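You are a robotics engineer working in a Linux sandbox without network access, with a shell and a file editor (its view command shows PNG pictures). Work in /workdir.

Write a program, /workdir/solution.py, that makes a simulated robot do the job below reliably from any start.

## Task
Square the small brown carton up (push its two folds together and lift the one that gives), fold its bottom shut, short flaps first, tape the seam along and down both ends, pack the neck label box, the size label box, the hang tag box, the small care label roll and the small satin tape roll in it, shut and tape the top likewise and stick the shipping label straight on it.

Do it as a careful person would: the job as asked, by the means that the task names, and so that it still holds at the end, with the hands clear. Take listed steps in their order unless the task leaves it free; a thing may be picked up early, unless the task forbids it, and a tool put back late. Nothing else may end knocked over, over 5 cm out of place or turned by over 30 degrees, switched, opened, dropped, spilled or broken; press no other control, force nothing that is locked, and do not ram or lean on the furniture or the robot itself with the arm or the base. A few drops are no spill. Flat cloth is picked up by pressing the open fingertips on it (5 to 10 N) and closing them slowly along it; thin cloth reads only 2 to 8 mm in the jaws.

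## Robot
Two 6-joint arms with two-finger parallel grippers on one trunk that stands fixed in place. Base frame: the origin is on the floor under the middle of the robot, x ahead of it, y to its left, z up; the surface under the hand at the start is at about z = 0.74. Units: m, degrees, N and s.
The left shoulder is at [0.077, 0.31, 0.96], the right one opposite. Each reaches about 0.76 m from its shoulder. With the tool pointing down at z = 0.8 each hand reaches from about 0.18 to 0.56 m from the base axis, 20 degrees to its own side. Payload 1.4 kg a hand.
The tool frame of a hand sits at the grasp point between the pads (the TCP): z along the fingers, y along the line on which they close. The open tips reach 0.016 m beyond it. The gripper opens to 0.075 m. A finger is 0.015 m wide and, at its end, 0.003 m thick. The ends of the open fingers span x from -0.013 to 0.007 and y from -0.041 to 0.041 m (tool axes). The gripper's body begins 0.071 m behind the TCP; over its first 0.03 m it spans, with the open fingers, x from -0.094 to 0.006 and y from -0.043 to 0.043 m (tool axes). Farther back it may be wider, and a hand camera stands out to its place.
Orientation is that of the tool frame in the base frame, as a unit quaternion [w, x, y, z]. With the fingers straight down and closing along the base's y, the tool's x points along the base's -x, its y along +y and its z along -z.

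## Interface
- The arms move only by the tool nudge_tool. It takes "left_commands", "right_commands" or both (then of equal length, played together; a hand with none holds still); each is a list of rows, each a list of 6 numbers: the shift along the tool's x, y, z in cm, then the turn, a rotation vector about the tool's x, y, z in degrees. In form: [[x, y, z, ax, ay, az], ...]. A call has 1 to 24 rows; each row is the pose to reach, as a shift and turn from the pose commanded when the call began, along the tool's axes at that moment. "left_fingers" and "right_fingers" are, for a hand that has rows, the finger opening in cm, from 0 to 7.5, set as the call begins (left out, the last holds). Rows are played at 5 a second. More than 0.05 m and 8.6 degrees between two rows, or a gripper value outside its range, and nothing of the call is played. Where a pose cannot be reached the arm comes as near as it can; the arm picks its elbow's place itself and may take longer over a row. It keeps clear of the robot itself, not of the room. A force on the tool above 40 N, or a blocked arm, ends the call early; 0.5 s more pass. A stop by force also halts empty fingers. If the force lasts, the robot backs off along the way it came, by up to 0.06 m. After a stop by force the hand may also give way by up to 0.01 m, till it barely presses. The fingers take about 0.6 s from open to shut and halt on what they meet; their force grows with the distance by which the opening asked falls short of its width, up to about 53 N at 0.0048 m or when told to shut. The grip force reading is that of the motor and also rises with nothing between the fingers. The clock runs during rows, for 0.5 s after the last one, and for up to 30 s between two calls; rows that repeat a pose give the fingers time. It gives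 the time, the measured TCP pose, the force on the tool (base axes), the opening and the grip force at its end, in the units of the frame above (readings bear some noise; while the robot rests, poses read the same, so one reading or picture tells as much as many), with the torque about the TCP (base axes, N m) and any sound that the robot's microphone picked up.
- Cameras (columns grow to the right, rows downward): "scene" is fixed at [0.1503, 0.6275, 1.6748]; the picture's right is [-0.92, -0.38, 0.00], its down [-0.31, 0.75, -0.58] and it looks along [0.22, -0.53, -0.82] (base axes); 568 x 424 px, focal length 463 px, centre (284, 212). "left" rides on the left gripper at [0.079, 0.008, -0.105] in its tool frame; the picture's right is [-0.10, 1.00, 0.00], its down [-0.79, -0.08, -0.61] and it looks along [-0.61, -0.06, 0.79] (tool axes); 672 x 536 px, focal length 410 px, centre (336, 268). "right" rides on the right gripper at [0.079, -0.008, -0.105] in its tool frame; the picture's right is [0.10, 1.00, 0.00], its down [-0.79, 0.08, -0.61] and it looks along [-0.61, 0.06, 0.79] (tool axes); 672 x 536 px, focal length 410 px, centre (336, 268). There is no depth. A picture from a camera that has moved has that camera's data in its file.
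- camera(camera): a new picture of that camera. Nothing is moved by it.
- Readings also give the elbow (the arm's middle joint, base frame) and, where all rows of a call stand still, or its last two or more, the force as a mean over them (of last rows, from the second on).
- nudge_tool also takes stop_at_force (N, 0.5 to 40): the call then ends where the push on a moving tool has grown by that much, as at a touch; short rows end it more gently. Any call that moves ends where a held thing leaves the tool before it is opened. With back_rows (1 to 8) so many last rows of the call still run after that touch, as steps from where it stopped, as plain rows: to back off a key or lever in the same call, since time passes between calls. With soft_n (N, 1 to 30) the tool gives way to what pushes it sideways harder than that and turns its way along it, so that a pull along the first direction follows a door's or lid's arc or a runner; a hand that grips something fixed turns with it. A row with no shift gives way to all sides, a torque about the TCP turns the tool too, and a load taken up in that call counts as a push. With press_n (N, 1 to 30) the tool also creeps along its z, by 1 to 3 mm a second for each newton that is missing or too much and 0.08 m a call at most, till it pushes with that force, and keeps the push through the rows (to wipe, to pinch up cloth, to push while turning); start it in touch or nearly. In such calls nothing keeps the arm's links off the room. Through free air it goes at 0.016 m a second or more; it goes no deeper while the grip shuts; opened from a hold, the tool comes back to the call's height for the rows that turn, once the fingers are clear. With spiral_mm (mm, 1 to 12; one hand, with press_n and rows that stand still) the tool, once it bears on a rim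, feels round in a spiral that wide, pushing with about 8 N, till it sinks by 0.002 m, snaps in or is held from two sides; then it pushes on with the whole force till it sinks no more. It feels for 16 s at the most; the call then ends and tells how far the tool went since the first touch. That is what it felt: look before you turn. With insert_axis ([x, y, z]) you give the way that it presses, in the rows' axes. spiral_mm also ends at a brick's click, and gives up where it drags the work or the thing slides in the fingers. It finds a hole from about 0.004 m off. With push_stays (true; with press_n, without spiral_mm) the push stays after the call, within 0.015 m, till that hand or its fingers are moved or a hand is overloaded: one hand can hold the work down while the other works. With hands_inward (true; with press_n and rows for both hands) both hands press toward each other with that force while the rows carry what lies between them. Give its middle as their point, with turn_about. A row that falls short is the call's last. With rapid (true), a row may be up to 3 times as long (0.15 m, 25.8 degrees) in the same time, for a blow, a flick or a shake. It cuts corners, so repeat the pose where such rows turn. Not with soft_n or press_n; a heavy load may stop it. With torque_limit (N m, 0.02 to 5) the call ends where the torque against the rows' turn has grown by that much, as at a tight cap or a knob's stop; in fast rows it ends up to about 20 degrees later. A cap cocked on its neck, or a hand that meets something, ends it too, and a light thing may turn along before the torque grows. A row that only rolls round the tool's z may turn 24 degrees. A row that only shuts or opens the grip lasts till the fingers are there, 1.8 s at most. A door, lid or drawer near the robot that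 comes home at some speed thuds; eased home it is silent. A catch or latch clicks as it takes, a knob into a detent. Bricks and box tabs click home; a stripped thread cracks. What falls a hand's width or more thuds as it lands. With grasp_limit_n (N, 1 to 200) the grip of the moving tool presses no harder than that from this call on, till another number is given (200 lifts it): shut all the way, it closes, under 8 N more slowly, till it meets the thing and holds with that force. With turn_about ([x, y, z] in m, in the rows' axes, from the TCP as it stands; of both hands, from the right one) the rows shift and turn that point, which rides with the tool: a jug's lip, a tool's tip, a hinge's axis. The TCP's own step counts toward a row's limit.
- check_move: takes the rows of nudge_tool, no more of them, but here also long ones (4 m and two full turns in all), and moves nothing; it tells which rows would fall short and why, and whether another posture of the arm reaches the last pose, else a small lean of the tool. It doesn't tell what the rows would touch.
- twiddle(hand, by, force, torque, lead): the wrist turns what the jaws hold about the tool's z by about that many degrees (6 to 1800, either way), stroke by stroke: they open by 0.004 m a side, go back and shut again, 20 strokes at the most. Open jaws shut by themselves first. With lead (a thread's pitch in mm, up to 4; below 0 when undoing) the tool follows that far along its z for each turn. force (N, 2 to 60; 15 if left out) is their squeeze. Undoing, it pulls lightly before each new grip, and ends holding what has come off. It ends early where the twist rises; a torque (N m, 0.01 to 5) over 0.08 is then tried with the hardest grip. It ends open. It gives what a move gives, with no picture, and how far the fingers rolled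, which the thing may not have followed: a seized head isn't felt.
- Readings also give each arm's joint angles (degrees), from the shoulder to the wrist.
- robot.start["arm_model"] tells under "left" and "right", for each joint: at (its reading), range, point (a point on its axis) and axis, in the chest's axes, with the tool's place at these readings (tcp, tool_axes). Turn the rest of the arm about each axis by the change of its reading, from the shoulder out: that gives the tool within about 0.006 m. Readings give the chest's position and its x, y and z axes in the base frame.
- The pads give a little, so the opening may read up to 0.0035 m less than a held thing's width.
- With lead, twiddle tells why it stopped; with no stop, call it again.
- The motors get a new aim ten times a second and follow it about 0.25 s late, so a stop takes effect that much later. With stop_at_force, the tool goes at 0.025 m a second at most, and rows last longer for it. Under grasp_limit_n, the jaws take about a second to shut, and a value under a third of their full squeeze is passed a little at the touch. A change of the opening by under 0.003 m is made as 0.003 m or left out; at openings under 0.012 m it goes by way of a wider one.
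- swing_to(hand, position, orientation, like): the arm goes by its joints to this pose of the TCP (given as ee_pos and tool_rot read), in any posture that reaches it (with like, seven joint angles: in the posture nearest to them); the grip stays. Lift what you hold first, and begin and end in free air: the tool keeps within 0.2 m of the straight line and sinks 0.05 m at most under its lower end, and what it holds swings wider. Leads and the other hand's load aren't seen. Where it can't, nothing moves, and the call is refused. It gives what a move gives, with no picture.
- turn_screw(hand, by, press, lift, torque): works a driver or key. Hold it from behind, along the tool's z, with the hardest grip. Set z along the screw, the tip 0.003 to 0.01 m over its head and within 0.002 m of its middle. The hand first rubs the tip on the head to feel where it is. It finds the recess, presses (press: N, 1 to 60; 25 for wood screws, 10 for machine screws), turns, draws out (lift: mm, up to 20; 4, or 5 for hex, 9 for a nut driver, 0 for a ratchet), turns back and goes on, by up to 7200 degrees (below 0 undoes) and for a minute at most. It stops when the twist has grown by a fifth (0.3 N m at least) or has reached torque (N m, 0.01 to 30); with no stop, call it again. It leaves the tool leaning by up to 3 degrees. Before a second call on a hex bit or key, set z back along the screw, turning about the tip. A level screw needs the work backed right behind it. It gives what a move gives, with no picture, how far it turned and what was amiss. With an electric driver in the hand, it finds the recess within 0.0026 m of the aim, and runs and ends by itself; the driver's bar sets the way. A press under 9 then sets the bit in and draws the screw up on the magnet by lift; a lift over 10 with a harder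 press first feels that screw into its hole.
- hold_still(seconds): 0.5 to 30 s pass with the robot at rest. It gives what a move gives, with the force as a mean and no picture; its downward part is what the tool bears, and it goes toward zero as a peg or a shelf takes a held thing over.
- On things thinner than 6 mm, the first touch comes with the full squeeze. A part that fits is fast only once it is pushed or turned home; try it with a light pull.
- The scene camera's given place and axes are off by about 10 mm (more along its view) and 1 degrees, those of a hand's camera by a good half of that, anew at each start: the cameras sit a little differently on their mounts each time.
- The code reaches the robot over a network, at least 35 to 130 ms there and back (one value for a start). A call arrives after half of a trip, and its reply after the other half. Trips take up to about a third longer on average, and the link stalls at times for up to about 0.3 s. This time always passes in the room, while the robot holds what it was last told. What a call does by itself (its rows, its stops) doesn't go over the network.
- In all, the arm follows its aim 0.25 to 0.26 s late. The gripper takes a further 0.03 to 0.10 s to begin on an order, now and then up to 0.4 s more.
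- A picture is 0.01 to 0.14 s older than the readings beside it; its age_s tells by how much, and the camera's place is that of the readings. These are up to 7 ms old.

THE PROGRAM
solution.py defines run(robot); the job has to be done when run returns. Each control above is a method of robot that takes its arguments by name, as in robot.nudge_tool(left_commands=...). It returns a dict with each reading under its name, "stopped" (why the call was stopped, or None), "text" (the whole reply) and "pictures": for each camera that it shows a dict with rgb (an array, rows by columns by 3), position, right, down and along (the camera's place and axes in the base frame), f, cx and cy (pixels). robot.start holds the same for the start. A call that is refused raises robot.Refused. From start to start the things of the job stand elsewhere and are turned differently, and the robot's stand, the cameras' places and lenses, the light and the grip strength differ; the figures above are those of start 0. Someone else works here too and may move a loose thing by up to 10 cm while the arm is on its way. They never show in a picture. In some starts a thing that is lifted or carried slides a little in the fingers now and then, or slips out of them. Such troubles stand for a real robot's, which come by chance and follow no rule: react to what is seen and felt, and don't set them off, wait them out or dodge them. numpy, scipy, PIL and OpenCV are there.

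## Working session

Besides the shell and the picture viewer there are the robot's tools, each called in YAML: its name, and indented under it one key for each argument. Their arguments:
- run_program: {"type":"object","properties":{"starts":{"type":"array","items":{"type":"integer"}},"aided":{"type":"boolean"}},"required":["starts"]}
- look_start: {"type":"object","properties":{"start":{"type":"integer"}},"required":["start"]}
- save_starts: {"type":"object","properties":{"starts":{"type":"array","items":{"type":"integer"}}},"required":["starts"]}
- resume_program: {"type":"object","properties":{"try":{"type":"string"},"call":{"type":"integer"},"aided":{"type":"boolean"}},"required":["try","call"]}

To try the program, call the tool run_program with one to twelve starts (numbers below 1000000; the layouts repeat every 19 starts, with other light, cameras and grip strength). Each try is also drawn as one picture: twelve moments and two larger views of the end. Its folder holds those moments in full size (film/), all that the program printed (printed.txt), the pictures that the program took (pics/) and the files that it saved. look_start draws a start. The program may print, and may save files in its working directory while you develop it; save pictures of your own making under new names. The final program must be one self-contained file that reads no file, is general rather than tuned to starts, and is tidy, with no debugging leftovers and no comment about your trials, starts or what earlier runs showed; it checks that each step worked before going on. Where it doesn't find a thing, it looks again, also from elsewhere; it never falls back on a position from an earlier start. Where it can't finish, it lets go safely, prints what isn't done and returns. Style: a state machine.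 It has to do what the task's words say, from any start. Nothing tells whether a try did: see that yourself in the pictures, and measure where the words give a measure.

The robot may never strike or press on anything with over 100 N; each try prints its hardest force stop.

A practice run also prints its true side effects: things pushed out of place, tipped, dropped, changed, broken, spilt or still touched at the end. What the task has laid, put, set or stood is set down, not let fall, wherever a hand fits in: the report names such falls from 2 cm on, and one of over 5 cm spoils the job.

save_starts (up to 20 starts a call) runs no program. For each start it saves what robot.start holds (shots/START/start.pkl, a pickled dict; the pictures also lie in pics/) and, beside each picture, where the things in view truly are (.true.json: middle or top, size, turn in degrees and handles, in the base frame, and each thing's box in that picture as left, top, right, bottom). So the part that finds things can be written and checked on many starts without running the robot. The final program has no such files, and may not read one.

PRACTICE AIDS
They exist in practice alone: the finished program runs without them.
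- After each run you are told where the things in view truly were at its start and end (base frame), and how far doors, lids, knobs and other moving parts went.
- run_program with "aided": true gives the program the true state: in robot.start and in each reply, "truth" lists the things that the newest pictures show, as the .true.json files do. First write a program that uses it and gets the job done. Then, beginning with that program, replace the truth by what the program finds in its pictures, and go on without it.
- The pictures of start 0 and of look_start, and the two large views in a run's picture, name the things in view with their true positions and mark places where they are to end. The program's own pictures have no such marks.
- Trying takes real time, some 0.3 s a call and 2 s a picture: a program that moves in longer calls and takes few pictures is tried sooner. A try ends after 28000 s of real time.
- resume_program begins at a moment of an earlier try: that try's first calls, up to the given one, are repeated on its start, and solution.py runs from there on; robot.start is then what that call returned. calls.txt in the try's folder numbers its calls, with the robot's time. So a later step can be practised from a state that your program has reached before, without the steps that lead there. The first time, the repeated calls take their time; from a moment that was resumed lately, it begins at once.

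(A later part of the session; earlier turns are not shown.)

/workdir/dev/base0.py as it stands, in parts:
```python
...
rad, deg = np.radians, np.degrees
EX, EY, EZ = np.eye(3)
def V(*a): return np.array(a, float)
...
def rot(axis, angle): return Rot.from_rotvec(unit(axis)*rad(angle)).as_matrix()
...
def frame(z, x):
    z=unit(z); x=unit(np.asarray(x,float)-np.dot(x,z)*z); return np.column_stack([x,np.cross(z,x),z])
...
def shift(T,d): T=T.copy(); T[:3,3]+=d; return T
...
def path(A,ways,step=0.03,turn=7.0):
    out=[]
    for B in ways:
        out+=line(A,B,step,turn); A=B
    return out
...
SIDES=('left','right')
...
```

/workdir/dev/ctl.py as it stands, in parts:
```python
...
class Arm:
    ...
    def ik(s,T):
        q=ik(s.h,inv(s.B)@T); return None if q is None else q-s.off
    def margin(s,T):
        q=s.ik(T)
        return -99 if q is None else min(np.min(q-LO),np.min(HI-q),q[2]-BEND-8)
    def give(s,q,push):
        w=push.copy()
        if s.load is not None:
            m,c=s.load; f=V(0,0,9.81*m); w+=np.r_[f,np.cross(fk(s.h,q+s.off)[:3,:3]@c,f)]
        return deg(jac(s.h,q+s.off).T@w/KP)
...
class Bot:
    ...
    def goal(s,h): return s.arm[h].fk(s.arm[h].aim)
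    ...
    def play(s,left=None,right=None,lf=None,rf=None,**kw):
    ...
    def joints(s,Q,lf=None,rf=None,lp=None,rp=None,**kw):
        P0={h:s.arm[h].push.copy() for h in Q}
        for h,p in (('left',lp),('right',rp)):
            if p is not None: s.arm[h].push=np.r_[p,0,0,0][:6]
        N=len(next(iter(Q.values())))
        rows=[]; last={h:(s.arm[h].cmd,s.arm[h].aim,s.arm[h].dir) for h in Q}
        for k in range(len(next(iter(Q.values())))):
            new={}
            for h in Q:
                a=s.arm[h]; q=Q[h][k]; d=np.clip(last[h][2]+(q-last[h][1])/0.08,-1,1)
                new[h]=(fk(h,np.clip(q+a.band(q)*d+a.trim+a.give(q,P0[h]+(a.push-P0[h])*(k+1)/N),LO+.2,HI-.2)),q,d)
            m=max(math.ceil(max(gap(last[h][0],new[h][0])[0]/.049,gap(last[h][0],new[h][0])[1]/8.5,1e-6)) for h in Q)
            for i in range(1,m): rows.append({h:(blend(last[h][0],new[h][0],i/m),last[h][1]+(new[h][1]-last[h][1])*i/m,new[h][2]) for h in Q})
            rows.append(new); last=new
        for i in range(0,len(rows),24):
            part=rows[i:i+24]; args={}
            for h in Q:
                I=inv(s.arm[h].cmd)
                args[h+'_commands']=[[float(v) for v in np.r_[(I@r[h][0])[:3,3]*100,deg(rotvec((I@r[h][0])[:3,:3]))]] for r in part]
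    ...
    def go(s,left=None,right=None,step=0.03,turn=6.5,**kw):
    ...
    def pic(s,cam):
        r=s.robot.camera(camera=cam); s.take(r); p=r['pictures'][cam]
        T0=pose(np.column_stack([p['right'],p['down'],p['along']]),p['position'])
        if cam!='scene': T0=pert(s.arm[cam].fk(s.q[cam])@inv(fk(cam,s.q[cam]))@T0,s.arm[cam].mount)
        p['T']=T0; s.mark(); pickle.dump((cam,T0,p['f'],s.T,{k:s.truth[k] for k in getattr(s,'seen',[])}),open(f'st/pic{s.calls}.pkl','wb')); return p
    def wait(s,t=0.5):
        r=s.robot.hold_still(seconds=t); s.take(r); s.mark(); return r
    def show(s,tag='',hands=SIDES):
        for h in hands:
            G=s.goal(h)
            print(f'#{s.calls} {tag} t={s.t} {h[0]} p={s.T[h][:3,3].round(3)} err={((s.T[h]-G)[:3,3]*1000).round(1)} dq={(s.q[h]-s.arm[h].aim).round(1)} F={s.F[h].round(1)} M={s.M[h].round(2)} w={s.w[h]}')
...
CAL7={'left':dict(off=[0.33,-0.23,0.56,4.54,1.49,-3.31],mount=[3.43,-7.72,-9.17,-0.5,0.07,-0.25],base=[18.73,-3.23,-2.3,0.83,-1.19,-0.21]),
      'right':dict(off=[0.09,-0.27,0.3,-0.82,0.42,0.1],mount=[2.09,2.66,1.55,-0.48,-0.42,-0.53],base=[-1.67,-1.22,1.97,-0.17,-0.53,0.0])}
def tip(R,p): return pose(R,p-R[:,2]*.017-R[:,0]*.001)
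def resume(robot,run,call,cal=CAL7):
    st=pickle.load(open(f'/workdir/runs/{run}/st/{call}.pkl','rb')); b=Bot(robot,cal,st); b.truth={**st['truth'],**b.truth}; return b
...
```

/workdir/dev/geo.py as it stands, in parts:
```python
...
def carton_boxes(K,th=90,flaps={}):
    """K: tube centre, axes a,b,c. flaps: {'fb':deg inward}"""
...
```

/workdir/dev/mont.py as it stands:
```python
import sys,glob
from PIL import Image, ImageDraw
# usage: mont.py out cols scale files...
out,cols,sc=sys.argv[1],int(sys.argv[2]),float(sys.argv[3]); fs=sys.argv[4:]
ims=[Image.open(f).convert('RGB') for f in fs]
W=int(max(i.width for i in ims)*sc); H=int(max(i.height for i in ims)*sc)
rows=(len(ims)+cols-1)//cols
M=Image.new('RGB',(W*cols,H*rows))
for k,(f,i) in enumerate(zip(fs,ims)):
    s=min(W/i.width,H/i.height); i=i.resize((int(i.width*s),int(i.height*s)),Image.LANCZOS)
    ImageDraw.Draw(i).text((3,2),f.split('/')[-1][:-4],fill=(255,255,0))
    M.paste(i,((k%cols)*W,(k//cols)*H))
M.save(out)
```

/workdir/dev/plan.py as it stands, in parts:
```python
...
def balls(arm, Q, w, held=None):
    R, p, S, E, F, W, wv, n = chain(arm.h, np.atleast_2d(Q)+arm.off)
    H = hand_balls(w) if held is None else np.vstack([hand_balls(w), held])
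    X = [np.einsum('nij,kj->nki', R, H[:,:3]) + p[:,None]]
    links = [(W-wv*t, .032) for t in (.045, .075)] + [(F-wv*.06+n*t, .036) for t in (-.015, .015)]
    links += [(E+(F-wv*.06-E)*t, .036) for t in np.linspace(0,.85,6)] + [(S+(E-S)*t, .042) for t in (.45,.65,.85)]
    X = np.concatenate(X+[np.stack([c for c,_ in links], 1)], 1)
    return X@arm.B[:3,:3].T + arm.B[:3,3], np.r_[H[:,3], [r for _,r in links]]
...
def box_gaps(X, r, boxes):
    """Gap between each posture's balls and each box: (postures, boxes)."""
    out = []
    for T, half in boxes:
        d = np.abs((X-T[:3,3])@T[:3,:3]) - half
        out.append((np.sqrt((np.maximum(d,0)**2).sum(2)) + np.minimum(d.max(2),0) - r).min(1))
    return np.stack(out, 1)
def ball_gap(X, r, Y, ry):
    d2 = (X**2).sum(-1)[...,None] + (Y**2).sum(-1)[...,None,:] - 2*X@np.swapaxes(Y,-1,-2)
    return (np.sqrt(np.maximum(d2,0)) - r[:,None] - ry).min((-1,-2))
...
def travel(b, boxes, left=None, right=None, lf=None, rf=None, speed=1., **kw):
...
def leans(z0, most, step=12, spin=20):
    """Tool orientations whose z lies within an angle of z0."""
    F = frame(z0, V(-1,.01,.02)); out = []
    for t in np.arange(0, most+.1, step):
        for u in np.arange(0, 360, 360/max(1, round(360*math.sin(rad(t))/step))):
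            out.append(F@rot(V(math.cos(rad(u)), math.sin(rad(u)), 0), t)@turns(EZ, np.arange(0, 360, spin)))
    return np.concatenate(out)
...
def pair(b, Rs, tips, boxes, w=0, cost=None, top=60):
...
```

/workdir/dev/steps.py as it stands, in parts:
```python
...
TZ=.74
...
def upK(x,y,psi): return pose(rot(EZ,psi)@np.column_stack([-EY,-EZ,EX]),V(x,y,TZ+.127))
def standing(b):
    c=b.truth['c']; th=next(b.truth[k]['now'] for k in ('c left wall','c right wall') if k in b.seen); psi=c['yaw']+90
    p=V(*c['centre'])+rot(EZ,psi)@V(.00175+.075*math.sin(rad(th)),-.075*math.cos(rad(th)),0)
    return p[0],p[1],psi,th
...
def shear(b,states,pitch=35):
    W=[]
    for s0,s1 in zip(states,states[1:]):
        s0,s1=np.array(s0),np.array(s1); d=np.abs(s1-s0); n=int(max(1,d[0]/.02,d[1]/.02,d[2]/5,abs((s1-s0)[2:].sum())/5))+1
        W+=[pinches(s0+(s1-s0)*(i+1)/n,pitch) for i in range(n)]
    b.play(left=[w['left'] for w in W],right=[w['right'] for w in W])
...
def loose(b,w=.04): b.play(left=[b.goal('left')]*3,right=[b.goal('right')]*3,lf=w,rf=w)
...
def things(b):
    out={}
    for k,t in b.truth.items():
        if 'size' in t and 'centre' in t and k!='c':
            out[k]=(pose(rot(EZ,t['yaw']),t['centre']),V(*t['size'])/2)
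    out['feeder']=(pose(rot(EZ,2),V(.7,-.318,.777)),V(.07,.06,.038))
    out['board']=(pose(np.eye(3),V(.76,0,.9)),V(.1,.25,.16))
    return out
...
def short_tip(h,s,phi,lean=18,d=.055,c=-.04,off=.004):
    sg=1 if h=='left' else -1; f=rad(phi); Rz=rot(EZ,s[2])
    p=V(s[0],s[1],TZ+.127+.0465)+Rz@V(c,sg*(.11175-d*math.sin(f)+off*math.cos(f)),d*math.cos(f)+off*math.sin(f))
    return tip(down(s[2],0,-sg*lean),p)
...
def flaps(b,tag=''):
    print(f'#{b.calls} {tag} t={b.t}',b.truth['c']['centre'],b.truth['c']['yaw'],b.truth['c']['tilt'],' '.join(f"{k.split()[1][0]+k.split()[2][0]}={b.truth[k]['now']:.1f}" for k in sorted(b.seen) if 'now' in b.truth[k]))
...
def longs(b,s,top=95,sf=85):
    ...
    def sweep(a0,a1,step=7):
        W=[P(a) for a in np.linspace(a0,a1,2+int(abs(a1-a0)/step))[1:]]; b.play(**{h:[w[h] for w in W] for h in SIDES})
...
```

resume_program:
  try: "023_start7"
  call: 110
  aided: true

```text
start 7: the program ran to its end; ended at 291 s after 10 calls; force stops 0; side effects: ship carton is still touched; ship carton back bottom is still touched; ship carton front bottom is still touched; picture: runs/025_start7/film.png
truly, at the start (base frame, m): small brown carton middle [0.335, -0.004, 0.742], turned -87.0 degrees; neck label box middle [0.322, 0.181, 0.757], turned -19.0 degrees; small brown carton inside top [0.29, -0.006, 0.818], turned -87.0 degrees; size label box middle [0.365, 0.431, 0.755], turned -167.0 degrees; hang tag box middle [0.584, 0.002, 0.758], turned -90.0 degrees; small care label roll middle [0.416, 0.265, 0.756], turned -94.0 degrees; small satin tape roll middle [0.654, 0.303, 0.756], turned -13.0 degrees; shipping label middle [0.667, -0.318, 0.815], turned -88.0 degrees; small brown carton front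 bottom flap middle [0.246, -0.008, 0.742], turned to 0.0 degrees (shut 90.0, open 0.0); small brown carton left bottom flap middle [0.248, 0.027, 0.748], turned to 0.0 degrees (shut 90.0, open 0.0); small brown carton left wall middle [0.333, 0.032, 0.748], turned to 2.0 degrees (shut 90.0, open 0.0); small brown carton back bottom flap middle [0.254, -0.158, 0.751], turned to 0.0 degrees (shut 90.0, open 0.0); small brown carton back wall middle [0.343, -0.153, 0.751], turned to 178.0 degrees (shut 90.0, open 0.0); small brown carton left top flap middle [0.418, 0.036, 0.748], turned to 0.0 degrees (shut 90.0, open 0.0); small brown carton front top flap middle [0.423, 0.001, 0.742], turned to 0.0 degrees (shut 90.0, open 0.0); small brown carton back top flap middle [0.431, -0.148, 0.751], turned to 0.0 degrees (shut 90.0, open 0.0)
truly, at the end (base frame, m): small brown carton middle [0.34, 0.019, 0.896], turned -81.0 degrees; neck label box middle [0.27, 0.418, 0.757], turned -10.0 degrees; small brown carton inside top [0.424, 0.033, 0.923], turned -81.0 degrees; size label box middle [0.365, 0.431, 0.755], turned -167.0 degrees; hang tag box middle [0.54, 0.329, 0.758], turned -28.0 degrees; small care label roll middle [0.457, 0.421, 0.756], turned -94.0 degrees; small satin tape roll middle [0.654, 0.303, 0.756], turned -13.0 degrees; shipping label middle [0.667, -0.318, 0.815], turned -88.0 degrees; small brown carton back bottom flap middle [0.486, 0.037, 0.947], turned to 34.2 degrees (shut 90.0, open 0.0); small brown carton front bottom flap middle [0.362, 0.023, 0.982], turned to 4.2 degrees (shut 90.0, open 0.0); small brown carton left bottom flap middle [0.413, 0.103, 0.929], turned to 84.4 degrees (shut 90.0, open 0.0); small brown carton back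 wall middle [0.489, 0.037, 0.862], turned to 92.3 degrees (shut 90.0, open 0.0); small brown carton right bottom flap middle [0.438, -0.043, 0.926], turned to 88.2 degrees (shut 90.0, open 0.0); small brown carton front top flap middle [0.32, 0.016, 0.809], turned to -1.0 degrees (shut 90.0, open 0.0); small brown carton right wall middle [0.432, -0.082, 0.879], turned to 87.7 degrees (shut 90.0, open 0.0); small brown carton left wall middle [0.397, 0.139, 0.879], turned to 87.7 degrees (shut 90.0, open 0.0)
truly, parts that move: small brown carton front bottom flap turns from 90 (shut) to 0 (open) degrees: 0 at the start, -1.4 to 14.6 on the way, 4.2 at the end; small brown carton left bottom flap turns from 90 (shut) to 0 (open) degrees: 0 at the start, 0 to 137.8 on the way, 84.4 at the end; small brown carton left wall turns from 90 (shut) to 0 (open) degrees: 2 at the start, 2 to 89.1 on the way, 87.7 at the end; small brown carton back bottom flap turns from 90 (shut) to 0 (open) degrees: 0 at the start, -6.6 to 42.3 on the way, 34.2 at the end; small brown carton back wall turns from 90 (shut) to 0 (open) degrees: 178 at the start, 90.9 to 178 on the way, 92.3 at the end; small brown carton left top flap turns from 90 (shut) to 0 (open) degrees: 0 at the start, -1.2 to 0 on the way, -1.1 at the end; small brown carton front top flap turns from 90 (shut) to 0 (open) degrees: 0 at the start, -8.2 to 0.1 on the way, -1 at the end; small brown carton back top flap turns from 90 (shut) to 0 (open) degrees: 0 at the start, 0 to 2.3 on the way, 2.3 at the end
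pair [(array([-0.01, -0.87, -0.5 ]), array([-0.94,  0.18, -0.3 ]), 27, 3), (array([ 0.58,  0.1 , -0.81]), array([ 0.16, -0.99, -0.  ]), 39, 12)] 35
#112 beside t=276.7 [0.341, 0.02, 0.866] -86.0 90 bb=-6.6 bt=1.4 bw=92.6 fb=-1.4 lb=83.4 lw=87.4 rb=85.6 rw=87.4
#113 15 t=278.3 [0.34, 0.019, 0.866] -84.0 90 bb=2.7 bt=1.3 bw=92.1 fb=6.0 lb=83.5 lw=87.9 rb=85.5 rw=87.9
#114 30 t=279.5 [0.343, 0.019, 0.866] -84.0 90 bb=7.1 bt=2.3 bw=91.6 fb=11.3 lb=83.7 lw=88.4 rb=85.5 rw=88.4
#115 50 t=280.7 [0.347, 0.018, 0.866] -83.0 90 bb=14.0 bw=91.4 fb=14.6 ft=-0.9 lb=83.9 lw=88.7 rb=85.5 rw=88.7
#116 75 t=282.1 [0.353, 0.018, 0.866] -83.0 90 bb=23.2 bw=91.1 fb=8.8 ft=-3.7 lb=83.3 lw=88.9 rb=85.5 rw=88.9
#117 100 t=283.5 [0.364, 0.019, 0.866] -83.0 91 bb=34.1 bw=90.9 fb=4.2 ft=-7.1 lb=84.0 lw=89.1 rb=86.3 rw=89.1
#117 shut t=283.5 l p=[0.493 0.045 0.957] err=[52.7  5.3 35.9] dq=[ -2.   -2.6  -2.4 -11.    2.8   0.7] F=[7.3 4.2 9.5] M=[-0.12 -0.08  0.05] w=0.0
#117 shut t=283.5 r p=[0.357 0.011 0.931] err=[-28.7  -6.7   5.6] dq=[ 2.2 -1.8 -0.7  8.1 -1.2  1.6] F=[-11.1   0.3  13.9] M=[ 0.07  0.17 -0.06] w=0.0
#118 held t=289.1 [0.366, 0.019, 0.866] -83.0 91 bb=42.3 bw=90.9 fb=4.2 ft=-8.2 lb=85.3 lw=89.1 rb=87.1 rw=89.1
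#119 back t=290.8 [0.341, 0.02, 0.896] -81.0 103 bb=34.2 bw=92.3 fb=4.2 ft=-1.0 lb=84.4 lw=87.7 rb=88.2 rw=87.7
```

```bash
cd /workdir
cat >> dev/steps.py <<'E'
STRADDLE=[(.045,.045,40,0),(.045,.015,40,0),(.045,-.013,40,6),(.015,-.013,38,24),(-.015,-.013,31,45),(-.036,-.013,19,72),(-.044,-.017,9,92)]
def straddle(s,c,z,p,lam=15,sp=1,a=.06,w=.075,z0=TZ+.127+.0505):
    Rz=rot(EZ,s[2]); R0=Rz@rot(EY,-p); R=R0@rot(EX,-lam)@frame(-EZ,-EY*sp)
    return tip(R,V(s[0],s[1],z0)+Rz@V(c,a,z)+R0@EX*(w/2+.0015))
E
cd dev; python3 - <<'E'
from steps import *
A={h:Arm(h,CAL7[h]) for h in SIDES}; s=(.415,.02,3,88)
qr=A['right'].ik(short_tip('right',s,108)); Y=balls(A['right'],qr,0)
for sp in (1,-1):
  for lam in (5,15,25,35):
    out=[]
    for c,z,p,al in STRADDLE:
        T=straddle(s,c,z,p,lam,sp); q=A['left'].ik(T)
        if q is None: out.append(None); continue
        bx=carton_boxes(upK(*s[:3]),90,{'lb':max(75,90-deg(z+.004)/.05+8) if z<.02 else 75,'rb':110,'bb':al+6}); X,r=balls(A['left'],q,.075)
        g=box_gaps(X,r,bx.values())[0]; out.append((round(A['left'].margin(T)),round(ball_gap(X[0],r,Y[0][0],Y[1])*1000),' '.join(f'{k}{round(v*1000)}' for k,v in zip(bx,g) if v<.003)))
    print(sp,lam,out)
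E
```

```text
1 5 [(0, 52, ''), (0, 49, 'lb3'), (0, 28, ''), (-3, 29, ''), (-5, 37, 'fb0 bb1'), (-6, 38, 'fb-9 bb1'), (-5, 33, 'fb-6 bb-1')]
1 15 [(5, 71, ''), (5, 71, 'lb3'), (5, 53, ''), (2, 56, ''), (0, 62, 'fb2 bb1'), (-1, 64, 'fb-8 bb1'), (-1, 59, 'fb-6 bb-1')]
1 25 [(8, 93, ''), (8, 94, ''), (8, 78, 'lw-1 lb-2'), (6, 81, 'lw0 lb-1'), (4, 87, 'bb1 lw3 lb1'), (2, 88, 'fb-6 bb1'), (2, 85, 'fb-5 bb-1 lb3')]
1 35 [(11, 104, ''), (11, 114, 'lb3'), (11, 104, 'lw-4 lb-7'), (9, 106, 'lw-4 lb-7'), (7, 110, 'bb0 lw-3 lb-5'), (6, 111, 'fb-4 bb1 lw0 lb-3'), (5, 109, 'fb-4 bb-1 lw-2 lb-5')]
-1 5 [(55, 15, ''), (62, 14, ''), (66, 12, ''), (65, 12, ''), (56, 13, 'fb-6 bb1'), (43, 13, 'fb-13 bb1'), (34, 12, 'fb-7 bb-1')]
-1 15 [(62, 33, ''), (62, 27, ''), (62, 31, ''), (61, 31, ''), (63, 34, 'fb-12 bb0'), (52, 31, 'fb-15 bb1'), (43, 28, 'fb-9 bb-1')]
-1 25 [(58, 51, ''), (58, 44, 'lb3'), (57, 47, ''), (54, 51, ''), (55, 55, 'fb-12 bb0'), (60, 51, 'fb-15 bb1'), (51, 46, 'fb-10 bb-2')]
-1 35 [(55, 70, ''), (55, 63, 'lb3'), (52, 64, 'lb3'), (48, 69, 'fb-1 lb3'), (49, 74, 'fb-14 bb0'), (57, 70, 'fb-14 bb0'), (59, 66, 'fb-10 bb-2')]
```

```bash
cd /workdir; cat > solution.py <<'E'
import sys; sys.path.insert(0,'/workdir/dev')
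from steps import *
def run(robot):
    b=resume(robot,'022_start7',99); b.pic('scene')
    s=standing(b); bx=carton_boxes(upK(*s[:3]),s[3],{'lb':70,'rb':70})
    K=[straddle(s,c,z,p,18,-1) for c,z,p,_ in STRADDLE]
    travel(b,{**things(b),**bx},left=K[0],right=short_tip('right',s,45),lf=.075); flaps(b,'above')
    b.go(left=K[1:3],right=[short_tip('right',s,80),short_tip('right',s,112)],step=.012); flaps(b,'down'); b.show()
    for T in K[3:]:
        b.go(left=T,step=.012,turn=4); flaps(b); b.show('',['left'])
    b.pic('right'); b.wait(4); flaps(b,'held')
    b.go(left=shift(K[-1],V(.02,0,.08)),right=short_tip('right',s,20)); flaps(b,'free'); b.pic('left')
E
time python3 dev/dry.py 022_start7 99 -q
```

```text
dry ok, t= 16.0

real	0m0.579s
user	0m0.710s
sys	0m0.054s
```

resume_program:
  try: "022_start7"
  call: 99
  aided: true

```text
start 7: the program ran to its end; ended at 214 s after 11 calls; force stops 0; side effects: none; picture: runs/026_start7/film.png
truly, at the start (base frame, m): small brown carton middle [0.335, -0.004, 0.742], turned -87.0 degrees; neck label box middle [0.322, 0.181, 0.757], turned -19.0 degrees; small brown carton inside top [0.29, -0.006, 0.818], turned -87.0 degrees; size label box middle [0.365, 0.431, 0.755], turned -167.0 degrees; hang tag box middle [0.584, 0.002, 0.758], turned -90.0 degrees; small care label roll middle [0.416, 0.265, 0.756], turned -94.0 degrees; small satin tape roll middle [0.654, 0.303, 0.756], turned -13.0 degrees; shipping label middle [0.667, -0.318, 0.815], turned -88.0 degrees; small brown carton front bottom flap middle [0.246, -0.008, 0.742], turned to 0.0 degrees (shut 90.0, open 0.0); small brown carton left bottom flap middle [0.248, 0.027, 0.748], turned to 0.0 degrees (shut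 90.0, open 0.0); small brown carton left wall middle [0.333, 0.032, 0.748], turned to 2.0 degrees (shut 90.0, open 0.0); small brown carton back bottom flap middle [0.254, -0.158, 0.751], turned to 0.0 degrees (shut 90.0, open 0.0); small brown carton back wall middle [0.343, -0.153, 0.751], turned to 178.0 degrees (shut 90.0, open 0.0); small brown carton left top flap middle [0.418, 0.036, 0.748], turned to 0.0 degrees (shut 90.0, open 0.0); small brown carton front top flap middle [0.423, 0.001, 0.742], turned to 0.0 degrees (shut 90.0, open 0.0); small brown carton back top flap middle [0.431, -0.148, 0.751], turned to 0.0 degrees (shut 90.0, open 0.0)
truly, at the end (base frame, m): small brown carton middle [0.311, -0.019, 0.866], turned -71.0 degrees; neck label box middle [0.27, 0.418, 0.757], turned -10.0 degrees; small brown carton inside top [0.383, 0.005, 0.911], turned -71.0 degrees; size label box middle [0.365, 0.431, 0.755], turned -167.0 degrees; hang tag box middle [0.54, 0.329, 0.758], turned -28.0 degrees; small care label roll middle [0.457, 0.421, 0.756], turned -94.0 degrees; small satin tape roll middle [0.654, 0.303, 0.756], turned -13.0 degrees; shipping label middle [0.667, -0.318, 0.815], turned -88.0 degrees; small brown carton right bottom flap middle [0.41, -0.069, 0.926], turned to 70.1 degrees (shut 90.0, open 0.0); small brown carton back bottom flap middle [0.46, 0.024, 0.955], turned to -3.1 degrees (shut 90.0, open 0.0); small brown carton front bottom flap middle [0.31, -0.019, 0.955], turned to -1.4 degrees (shut 90.0, open 0.0); small brown carton left bottom flap middle [0.359, 0.074, 0.927], turned to 69.0 degrees (shut 90.0, open 0.0); small brown carton right wall middle [0.42, -0.104, 0.866], turned to 87.4 degrees (shut 90.0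, open 0.0); small brown carton back wall middle [0.458, 0.024, 0.866], turned to 92.6 degrees (shut 90.0, open 0.0); small brown carton left wall middle [0.349, 0.108, 0.866], turned to 87.4 degrees (shut 90.0, open 0.0); small brown carton right top flap middle [0.42, -0.104, 0.782], turned to 0.0 degrees (shut 90.0, open 0.0)
truly, parts that move: small brown carton front bottom flap turns from 90 (shut) to 0 (open) degrees: 0 at the start, -1.4 to 0 on the way, -1.4 at the end; small brown carton left bottom flap turns from 90 (shut) to 0 (open) degrees: 0 at the start, 0 to 93.1 on the way, 69 at the end; small brown carton left wall turns from 90 (shut) to 0 (open) degrees: 2 at the start, 2 to 87.5 on the way, 87.4 at the end; small brown carton back bottom flap turns from 90 (shut) to 0 (open) degrees: 0 at the start, -6.9 to 1.7 on the way, -3.1 at the end; small brown carton back wall turns from 90 (shut) to 0 (open) degrees: 178 at the start, 92.5 to 178 on the way, 92.6 at the end; small brown carton left top flap turns from 90 (shut) to 0 (open) degrees: 0 at the start, -1.2 to 0 on the way, -1.2 at the end; small brown carton front top flap turns from 90 (shut) to 0 (open) degrees: 0 at the start, 0 to 3.4 on the way, 3.4 at the end; small brown carton back top flap turns from 90 (shut) to 0 (open) degrees: 0 at the start, 0 to 0 on the way, 0 at the end
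#101 above t=201.4 [0.336, 0.02, 0.866] -87.0 90 bb=-6.6 bw=92.6 fb=-1.4 lb=69.0 lw=87.4 rb=70.1 rt=0.0 rw=87.4
#102 down t=203.2 [0.338, 0.021, 0.866] -87.0 90 bb=-6.9 bw=92.5 fb=-1.4 lb=91.9 lw=87.5 rb=112.2 rt=0.0 rw=87.5
#102  t=203.2 l p=[0.479 0.085 0.956] err=[ 5.4 -3.6 13.9] dq=[ 0.2 -0.9 -0.5 -1.4  0.6 -0. ] F=[-0.4  0.6  7.1] M=[ 0.1   0.03 -0.04] w=0.075
#102  t=203.2 r p=[ 0.375 -0.049  0.915] err=[-2.2 -2.8  2.5] dq=[-0.2 -0.1 -0.4  1.4 -0.2 -0.2] F=[0.  0.5 5.4] M=[-0.07  0.07  0.03] w=0.0
#103  t=204.4 [0.329, 0.017, 0.866] -84.0 90 bb=-0.6 bw=92.6 fb=-1.4 lb=93.1 lw=87.4 rb=112.3 rt=0.0 rw=87.4
#103  t=204.4 l p=[0.458 0.088 0.958] err=[12.8  1.3 16. ] dq=[-0.6 -0.7 -0.3 -2.9  1.7 -0.4] F=[ 9.  -1.7  1.9] M=[-0.1  -0.02 -0.06] w=0.075
#104  t=205.6 [0.32, 0.007, 0.866] -80.0 90 bb=1.7 bw=92.6 fb=-1.4 lb=93.0 lw=87.4 rb=110.5 rt=0.0 rw=87.4
#104  t=205.6 l p=[0.438 0.085 0.959] err=[19.1  0.1 20.3] dq=[-0.6 -0.6 -0.9 -3.5  2.8 -0.4] F=[ 3.4  3.3 -1.9] M=[-0.02 -0.09  0.11] w=0.075
#105  t=206.8 [0.317, 0.002, 0.866] -78.0 90 bb=1.7 bw=92.6 fb=-1.4 lb=93.0 lw=87.4 rb=109.9 rt=0.0 rw=87.4
#105  t=206.8 l p=[0.43  0.081 0.954] err=[25.6 -3.9 20.8] dq=[-0.4 -0.7 -1.1 -4.7  3.3 -0.1] F=[-4.6  4.6  1.5] M=[-0.01 -0.14  0.11] w=0.075
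#106  t=208.0 [0.315, 0.002, 0.866] -78.0 90 bb=0.5 bw=92.6 fb=-1.4 lb=93.0 lw=87.4 rb=110.2 rt=0.0 rw=87.4
#106  t=208.0 l p=[0.428 0.079 0.942] err=[26.7 -5.5 18.9] dq=[-0.5 -1.  -1.3 -4.5  2.3 -0.3] F=[-4.4  3.   1.2] M=[-0.02  0.    0.2 ] w=0.075
#108 held t=212.7 [0.313, 0.001, 0.866] -77.0 90 bb=0.3 bw=92.6 fb=-1.4 ft=3.4 lb=93.1 lw=87.4 rb=110.6 rt=0.0 rw=87.4
#109 free t=214.0 [0.311, -0.019, 0.866] -71.0 90 bb=-3.1 bw=92.6 fb=-1.4 lb=69.0 lw=87.4 rb=70.1 rt=0.0 rw=87.4
```

```bash
cd /workdir; ls runs/026_start7/pics runs/026_start7/film; python3 dev/mont.py tmp/m.png 2 1 runs/026_start7/pics/*right.png runs/026_start7/film/09*
```

```text
runs/026_start7/film:
00_194s.png
01_194s.png
02_197s.png
03_197s.png
04_197s.png
05_197s.png
06_208s.png
07_208s.png
08_208s.png
09_208s.png
10_214s.png
11_214s.png

runs/026_start7/pics:
132_scene.json
132_scene.png
140_right.json
140_right.png
143_left.json
143_left.png
```

View /workdir/tmp/m.png

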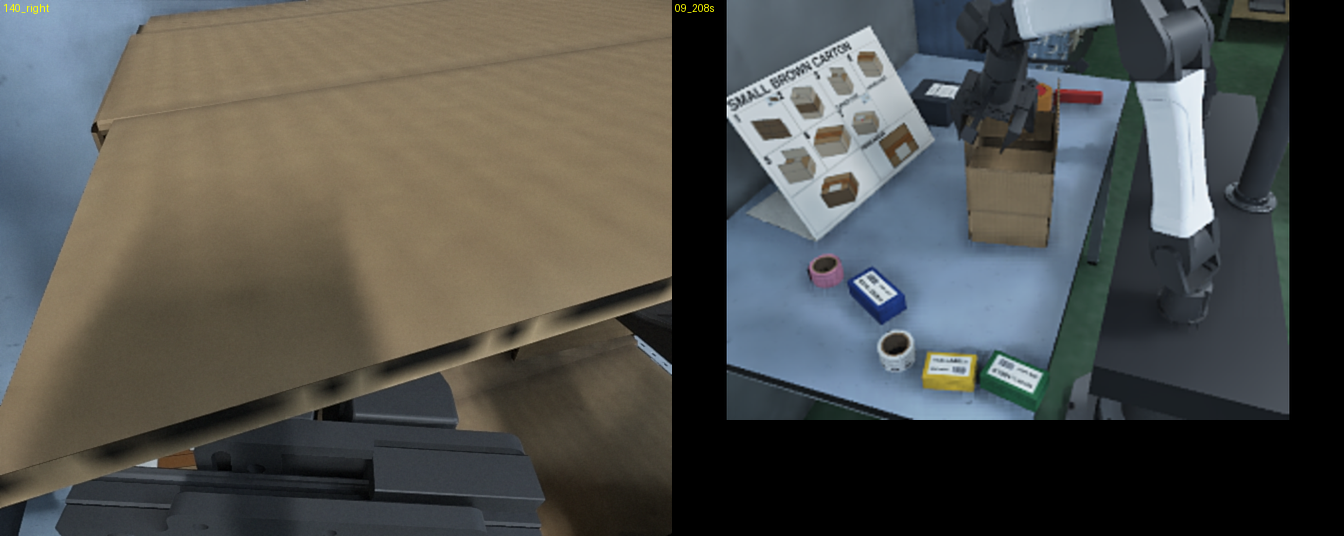

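```bash
cd /workdir
cat > solution.py <<'E'
import sys; sys.path.insert(0,'/workdir/dev')
from steps import *
def run(robot):
    b=resume(robot,'021_start7',82); b.pic('scene')
    s=standing(b); sweep=longs(b,s,sf=0); a=-18
    for t in (0,15,30,45,60,80,100):
        sweep(a,t); a=t; flaps(b,t)
        if t in (0,30,60,100): b.show('')
    b.wait(5); flaps(b,'held'); sweep(a,30,15); flaps(b,'back')
E
time python3 dev/dry.py 021_start7 82 2>&1 | grep -v "^  >" | head -2
```

```text
dry ok, t= 19.0
pair [(array([-0.01, -0.74, -0.67]), array([-0.76,  0.44, -0.48]), 17, 2), (array([ 0.58,  0.1 , -0.81]), array([ 0.16, -0.99, -0.  ]), 38, 12)] 35
real	0m1.788s
user	0m1.569s
sys	0m0.273s
```

resume_program:
  try: "021_start7"
  call: 82
  aided: true

```text
start 7: the program ran to its end; ended at 170 s after 11 calls; force stops 0; side effects: ship carton back bottom is still touched; ship carton front bottom is still touched; picture: runs/027_start7/film.png
truly, at the start (base frame, m): small brown carton middle [0.335, -0.004, 0.742], turned -87.0 degrees; neck label box middle [0.322, 0.181, 0.757], turned -19.0 degrees; small brown carton inside top [0.29, -0.006, 0.818], turned -87.0 degrees; size label box middle [0.365, 0.431, 0.755], turned -167.0 degrees; hang tag box middle [0.584, 0.002, 0.758], turned -90.0 degrees; small care label roll middle [0.416, 0.265, 0.756], turned -94.0 degrees; small satin tape roll middle [0.654, 0.303, 0.756], turned -13.0 degrees; shipping label middle [0.667, -0.318, 0.815], turned -88.0 degrees; small brown carton front bottom flap middle [0.246, -0.008, 0.742], turned to 0.0 degrees (shut 90.0, open 0.0); small brown carton left bottom flap middle [0.248, 0.027, 0.748], turned to 0.0 degrees (shut 90.0, open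 0.0); small brown carton left wall middle [0.333, 0.032, 0.748], turned to 2.0 degrees (shut 90.0, open 0.0); small brown carton back bottom flap middle [0.254, -0.158, 0.751], turned to 0.0 degrees (shut 90.0, open 0.0); small brown carton back wall middle [0.343, -0.153, 0.751], turned to 178.0 degrees (shut 90.0, open 0.0); small brown carton left top flap middle [0.418, 0.036, 0.748], turned to 0.0 degrees (shut 90.0, open 0.0); small brown carton front top flap middle [0.423, 0.001, 0.742], turned to 0.0 degrees (shut 90.0, open 0.0); small brown carton back top flap middle [0.431, -0.148, 0.751], turned to 0.0 degrees (shut 90.0, open 0.0)
truly, at the end (base frame, m): small brown carton middle [0.363, 0.076, 0.866], turned -84.0 degrees; neck label box middle [0.27, 0.418, 0.757], turned -10.0 degrees; small brown carton inside top [0.433, 0.083, 0.92], turned -84.0 degrees; size label box middle [0.365, 0.431, 0.755], turned -167.0 degrees; hang tag box middle [0.54, 0.329, 0.758], turned -28.0 degrees; small care label roll middle [0.457, 0.421, 0.756], turned -94.0 degrees; small satin tape roll middle [0.654, 0.303, 0.756], turned -13.0 degrees; shipping label middle [0.667, -0.318, 0.815], turned -88.0 degrees; small brown carton back bottom flap middle [0.465, -0.025, 0.967], turned to 1.9 degrees (shut 90.0, open 0.0); small brown carton front bottom flap middle [0.352, 0.075, 0.954], turned to 1.3 degrees (shut 90.0, open 0.0); small brown carton back wall middle [0.477, -0.023, 0.879], turned to 137.3 degrees (shut 90.0, open 0.0); small brown carton left bottom flap middle [0.4, 0.136, 0.957], turned to 0.6 degrees (shut 90.0, open 0.0); small brown carton right bottom flap middle [0.418, -0.086, 0.956], turned to -1.2 degrees (shut 90.0, open 0.0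); small brown carton left wall middle [0.411, 0.137, 0.873], turned to 42.7 degrees (shut 90.0, open 0.0); small brown carton right wall middle [0.429, -0.085, 0.872], turned to 42.7 degrees (shut 90.0, open 0.0); small brown carton back top flap middle [0.489, -0.022, 0.791], turned to -1.2 degrees (shut 90.0, open 0.0)
truly, parts that move: small brown carton front bottom flap turns from 90 (shut) to 0 (open) degrees: 0 at the start, -1.4 to 10.4 on the way, 1.3 at the end; small brown carton left bottom flap turns from 90 (shut) to 0 (open) degrees: 0 at the start, -0.4 to 1.1 on the way, 0.6 at the end; small brown carton left wall turns from 90 (shut) to 0 (open) degrees: 2 at the start, 2 to 87.2 on the way, 42.7 at the end; small brown carton back bottom flap turns from 90 (shut) to 0 (open) degrees: 0 at the start, -6.4 to 14.5 on the way, 1.9 at the end; small brown carton back wall turns from 90 (shut) to 0 (open) degrees: 178 at the start, 92.8 to 178 on the way, 137.3 at the end; small brown carton left top flap turns from 90 (shut) to 0 (open) degrees: 0 at the start, -1.2 to 0 on the way, -1.2 at the end; small brown carton front top flap turns from 90 (shut) to 0 (open) degrees: 0 at the start, -4.1 to 1.2 on the way, -4.1 at the end; small brown carton back top flap turns from 90 (shut) to 0 (open) degrees: 0 at the start, -1.2 to 0.8 on the way, -1.2 at the end
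pair [(array([-0.01, -0.74, -0.67]), array([-0.76,  0.44, -0.48]), 17, 2), (array([ 0.58,  0.1 , -0.81]), array([ 0.16, -0.99, -0.  ]), 38, 12)] 35
#84 beside t=154.4 [0.327, 0.018, 0.866] -87.0 90 bb=-5.3 bt=0.4 bw=94.0 fb=-1.4 ft=1.2 lb=1.1 lw=86.0 rb=-0.7 rw=86.0
#85 0 t=155.6 [0.325, 0.018, 0.866] -86.0 90 bb=-4.8 bt=0.4 bw=94.3 fb=0.2 ft=1.2 lb=1.1 lw=85.7 rb=-0.7 rw=85.7
#85  t=155.6 l p=[0.492 0.033 0.984] err=[ 2.7 -0.5 -0.3] dq=[-0.   0.4 -0.6 -0.2  0.2  0.1] F=[14.4 -1.4  4.2] M=[-0.02  0.05 -0.07] w=0.0
#85  t=155.6 r p=[0.315 0.009 0.982] err=[-2.4 -2.8 -4.1] dq=[ 0.2 -0.3  1.2 -0.3  0.1  0.2] F=[-4.9 -5.9 -2.3] M=[-0.1  -0.02 -0.12] w=0.0
#86 15 t=156.8 [0.33, 0.018, 0.866] -80.0 90 bb=2.2 bt=0.4 bw=98.8 fb=4.4 ft=1.1 lb=1.1 lw=81.2 rb=-0.7 rw=81.2
#87 30 t=158.0 [0.334, 0.019, 0.866] -79.0 90 bb=6.7 bt=0.8 bw=100.7 fb=6.8 ft=0.6 lb=1.1 lw=79.3 rb=-0.7 rw=79.3
#87  t=158.0 l p=[0.482 0.035 0.982] err=[21.1  2.1  3.3] dq=[-0.8  0.2 -0.9 -3.9  1.3 -0.2] F=[15.1 -0.1  3.4] M=[-0.08  0.04 -0.09] w=0.0
#87  t=158.0 r p=[0.331 0.01  0.974] err=[-13.9  -2.8  -6.8] dq=[ 1.1 -0.4  1.   2.  -1.3  0.8] F=[-9.7 -8.4 -1. ] M=[-0.06 -0.02 -0.07] w=0.0
#88 45 t=159.2 [0.339, 0.022, 0.866] -77.0 90 bb=11.6 bw=103.1 fb=10.4 ft=-0.8 lb=0.1 lw=76.9 rb=-0.7 rw=76.9
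#89 60 t=160.4 [0.343, 0.03, 0.866] -77.0 90 bb=14.5 bw=105.9 fb=10.2 ft=-1.3 lb=-0.2 lw=74.1 rb=-1.4 rw=74.1
#89  t=160.4 l p=[0.48  0.035 0.979] err=[40.3  3.1 18.3] dq=[-1.5 -1.2 -1.2 -7.9  2.3 -0.9] F=[15.   0.9  4.5] M=[-0.11 -0.06 -0.05] w=0.0
#89  t=160.4 r p=[0.342 0.012 0.957] err=[-24.3  -1.7  -5.1] dq=[ 1.9 -0.9  0.6  4.3 -2.3  1.1] F=[-9.3  0.2  7.1] M=[-0.08 -0.01 -0.07] w=0.0
#90 80 t=161.6 [0.349, 0.054, 0.866] -70.0 90 bb=10.5 bt=0.6 bw=130.5 fb=1.9 ft=-1.3 lb=-0.4 lw=49.5 rb=-4.4 rw=49.5
#91 100 t=162.8 [0.364, 0.07, 0.866] -64.0 90 bb=2.4 bw=160.4 fb=1.4 ft=-3.9 lb=-0.2 lw=19.6 rb=-1.4 rw=19.6
#91  t=162.8 l p=[0.446 0.031 0.937] err=[15.7 -0.8 13.5] dq=[-0.3 -1.4 -0.8 -2.7  1.5  0.7] F=[4.5 1.9 7.4] M=[ 0.36  0.15 -0.01] w=0.0
#91  t=162.8 r p=[0.372 0.022 0.931] err=[-3.5  8.6  5.5] dq=[ 0.6 -0.9 -0.1 -0.7 -1.3 -0.1] F=[-2.8  2.1  8.5] M=[0.07 0.16 0.05] w=0.0
#92 held t=168.3 [0.364, 0.07, 0.866] -64.0 90 bb=2.3 bw=161.1 fb=1.4 ft=-4.1 lb=-0.2 lw=18.9 rb=-1.4 rw=18.9
#93 back t=169.9 [0.363, 0.076, 0.866] -85.0 83 bb=1.9 bt=-1.2 bw=137.3 fb=1.3 lb=0.6 lw=42.7 rb=-1.2 rw=42.7
```

```bash
cd /workdir
python3 - <<'E'
s=open('dev/ctl.py').read()
s=s.replace("""        P0={h:s.arm[h].push.copy() for h in Q}
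        for h,p in (('left',lp),('right',rp)):
            if p is not None: s.arm[h].push=np.r_[p,0,0,0][:6]
        N=len(next(iter(Q.values())))
""","""        N=len(next(iter(Q.values()))); PU={}
        for h in Q:
            p=lp if h=='left' else rp; a=s.arm[h]
            if p is not None and np.ndim(p)==2: PU[h]=[np.r_[v,0,0,0][:6] for v in list(p)+[p[-1]]*(N-len(p))]
            else: p=a.push if p is None else np.r_[p,0,0,0][:6]; PU[h]=[a.push+(p-a.push)*(k+1)/N for k in range(N)]
            a.push=PU[h][-1]
""").replace("a.give(q,P0[h]+(a.push-P0[h])*(k+1)/N)","a.give(q,PU[h][k])")
open('dev/ctl.py','w').write(s)
E
cat >> dev/steps.py <<'E'
def flap_tip(s,name,phi,along=0.,d=.06,off=.004,z0=TZ+.127):
    """point on the outside of a flap and its inward normal; name in l r f b"""
    o={'l':EY,'r':-EY,'f':-EX,'b':EX}[name]; f=rad(phi); Rz=rot(EZ,s[2]); short=name in 'lr'
    hinge=o*(.11175 if short else .07675)+EZ*(.0465 if short else .0505)+(EX if short else -EY)*along
    u=-o*math.sin(f)+EZ*math.cos(f); n=-o*math.cos(f)-EZ*math.sin(f)
    return V(s[0],s[1],z0)+Rz@(hinge+u*d-n*off),Rz@n
def folder(b,s,names,angles,others,alongs=(0,0),d=.06,torque=.2,z0=TZ+.127,most=55):
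    N=dict(zip(SIDES,names)); AL=dict(zip(SIDES,alongs)); K=upK(*s[:3]); K[2,3]=z0
    bx=lambda a:carton_boxes(K,90,{**others,**{n+'b':max(a,others.get(n+'b',0))+4 for n in names}})
    R=pair(b,leans(-EZ,most,11,15),{h:[flap_tip(s,N[h],a,AL[h],d,z0=z0)[0] for a in angles] for h in SIDES},[bx(a) for a in angles],cost=lambda h,R:2*(1+R[:,2,2]))
    P=lambda a:{h:tip(R[h],flap_tip(s,N[h],a,AL[h],d,z0=z0)[0]) for h in SIDES}
    travel(b,{**things(b),**bx(0)},**P(angles[0]),lf=0,rf=0); flaps(b,'beside')
    def sweep(a0,a1,step=6,torque=torque,rest=0):
        A=np.linspace(a0,a1,2+int(abs(a1-a0)/step))[1:]; W=[P(a) for a in A]
        F={h:[flap_tip(s,N[h],a)[1]*torque/d*np.clip((a-rest)/15,0,1) for a in A] for h in SIDES}
        b.play(**{h:[w[h] for w in W] for h in SIDES},lp=F['left'],rp=F['right'])
    return sweep
E
cat > solution.py <<'E'
import sys; sys.path.insert(0,'/workdir/dev')
from steps import *
def run(robot):
    b=resume(robot,'021_start7',62); b.pic('scene')
    s=standing(b); end=(.42,0,38,91)
    shear(b,[s,(.40,.02,0,90),(.40,.02,-25,137)]); b.wait(6); flaps(b,'over')
    shear(b,[(.40,.02,-25,137),(.41,.01,10,100),end]); flaps(b,'back'); loose(b); flaps(b,'loose')
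    b.go(**{h:shift(b.goal(h),V(0,0,.045)) for h in SIDES}); flaps(b,'clear'); b.pic('scene')
    s=standing(b); sweep=folder(b,s,'lr',[-18,0,45,90,135],{},d=.058,torque=.2)
    for a0,a1 in ((-18,45),(45,90),(90,135)): sweep(a0,a1); flaps(b,a1); b.show('')
    b.wait(8); flaps(b,'held'); sweep(135,40,15,0); flaps(b,'free')
    s=standing(b); sweep=folder(b,s,'bf',[-20,0,30,60,90],{'lb':82,'rb':82},d=.06,torque=.33)
    for a0,a1 in ((-20,15),(15,30),(30,45),(45,65),(65,92)): sweep(a0,a1); flaps(b,a1); b.show('')
E
time python3 dev/dry.py 021_start7 62 2>&1 | grep -e pair -e rror -e dry
```

```text
dry ok, t= 51.60000000000001
pair [(array([ 0.35, -0.42, -0.84]), array([-0.76,  0.39, -0.51]), 47, 3), (array([ 0.35,  0.41, -0.84]), array([-0.77, -0.38, -0.51]), 44, 3)] 39
pair [(array([-0.01, -0.69, -0.72]), array([-1.  ,  0.01,  0.  ]), 27, 3), (array([ 0.47,  0.27, -0.84]), array([ 0.79, -0.55,  0.27]), 23, 11)] 25
real	0m3.086s
user	0m2.705s
sys	0m0.468s
```

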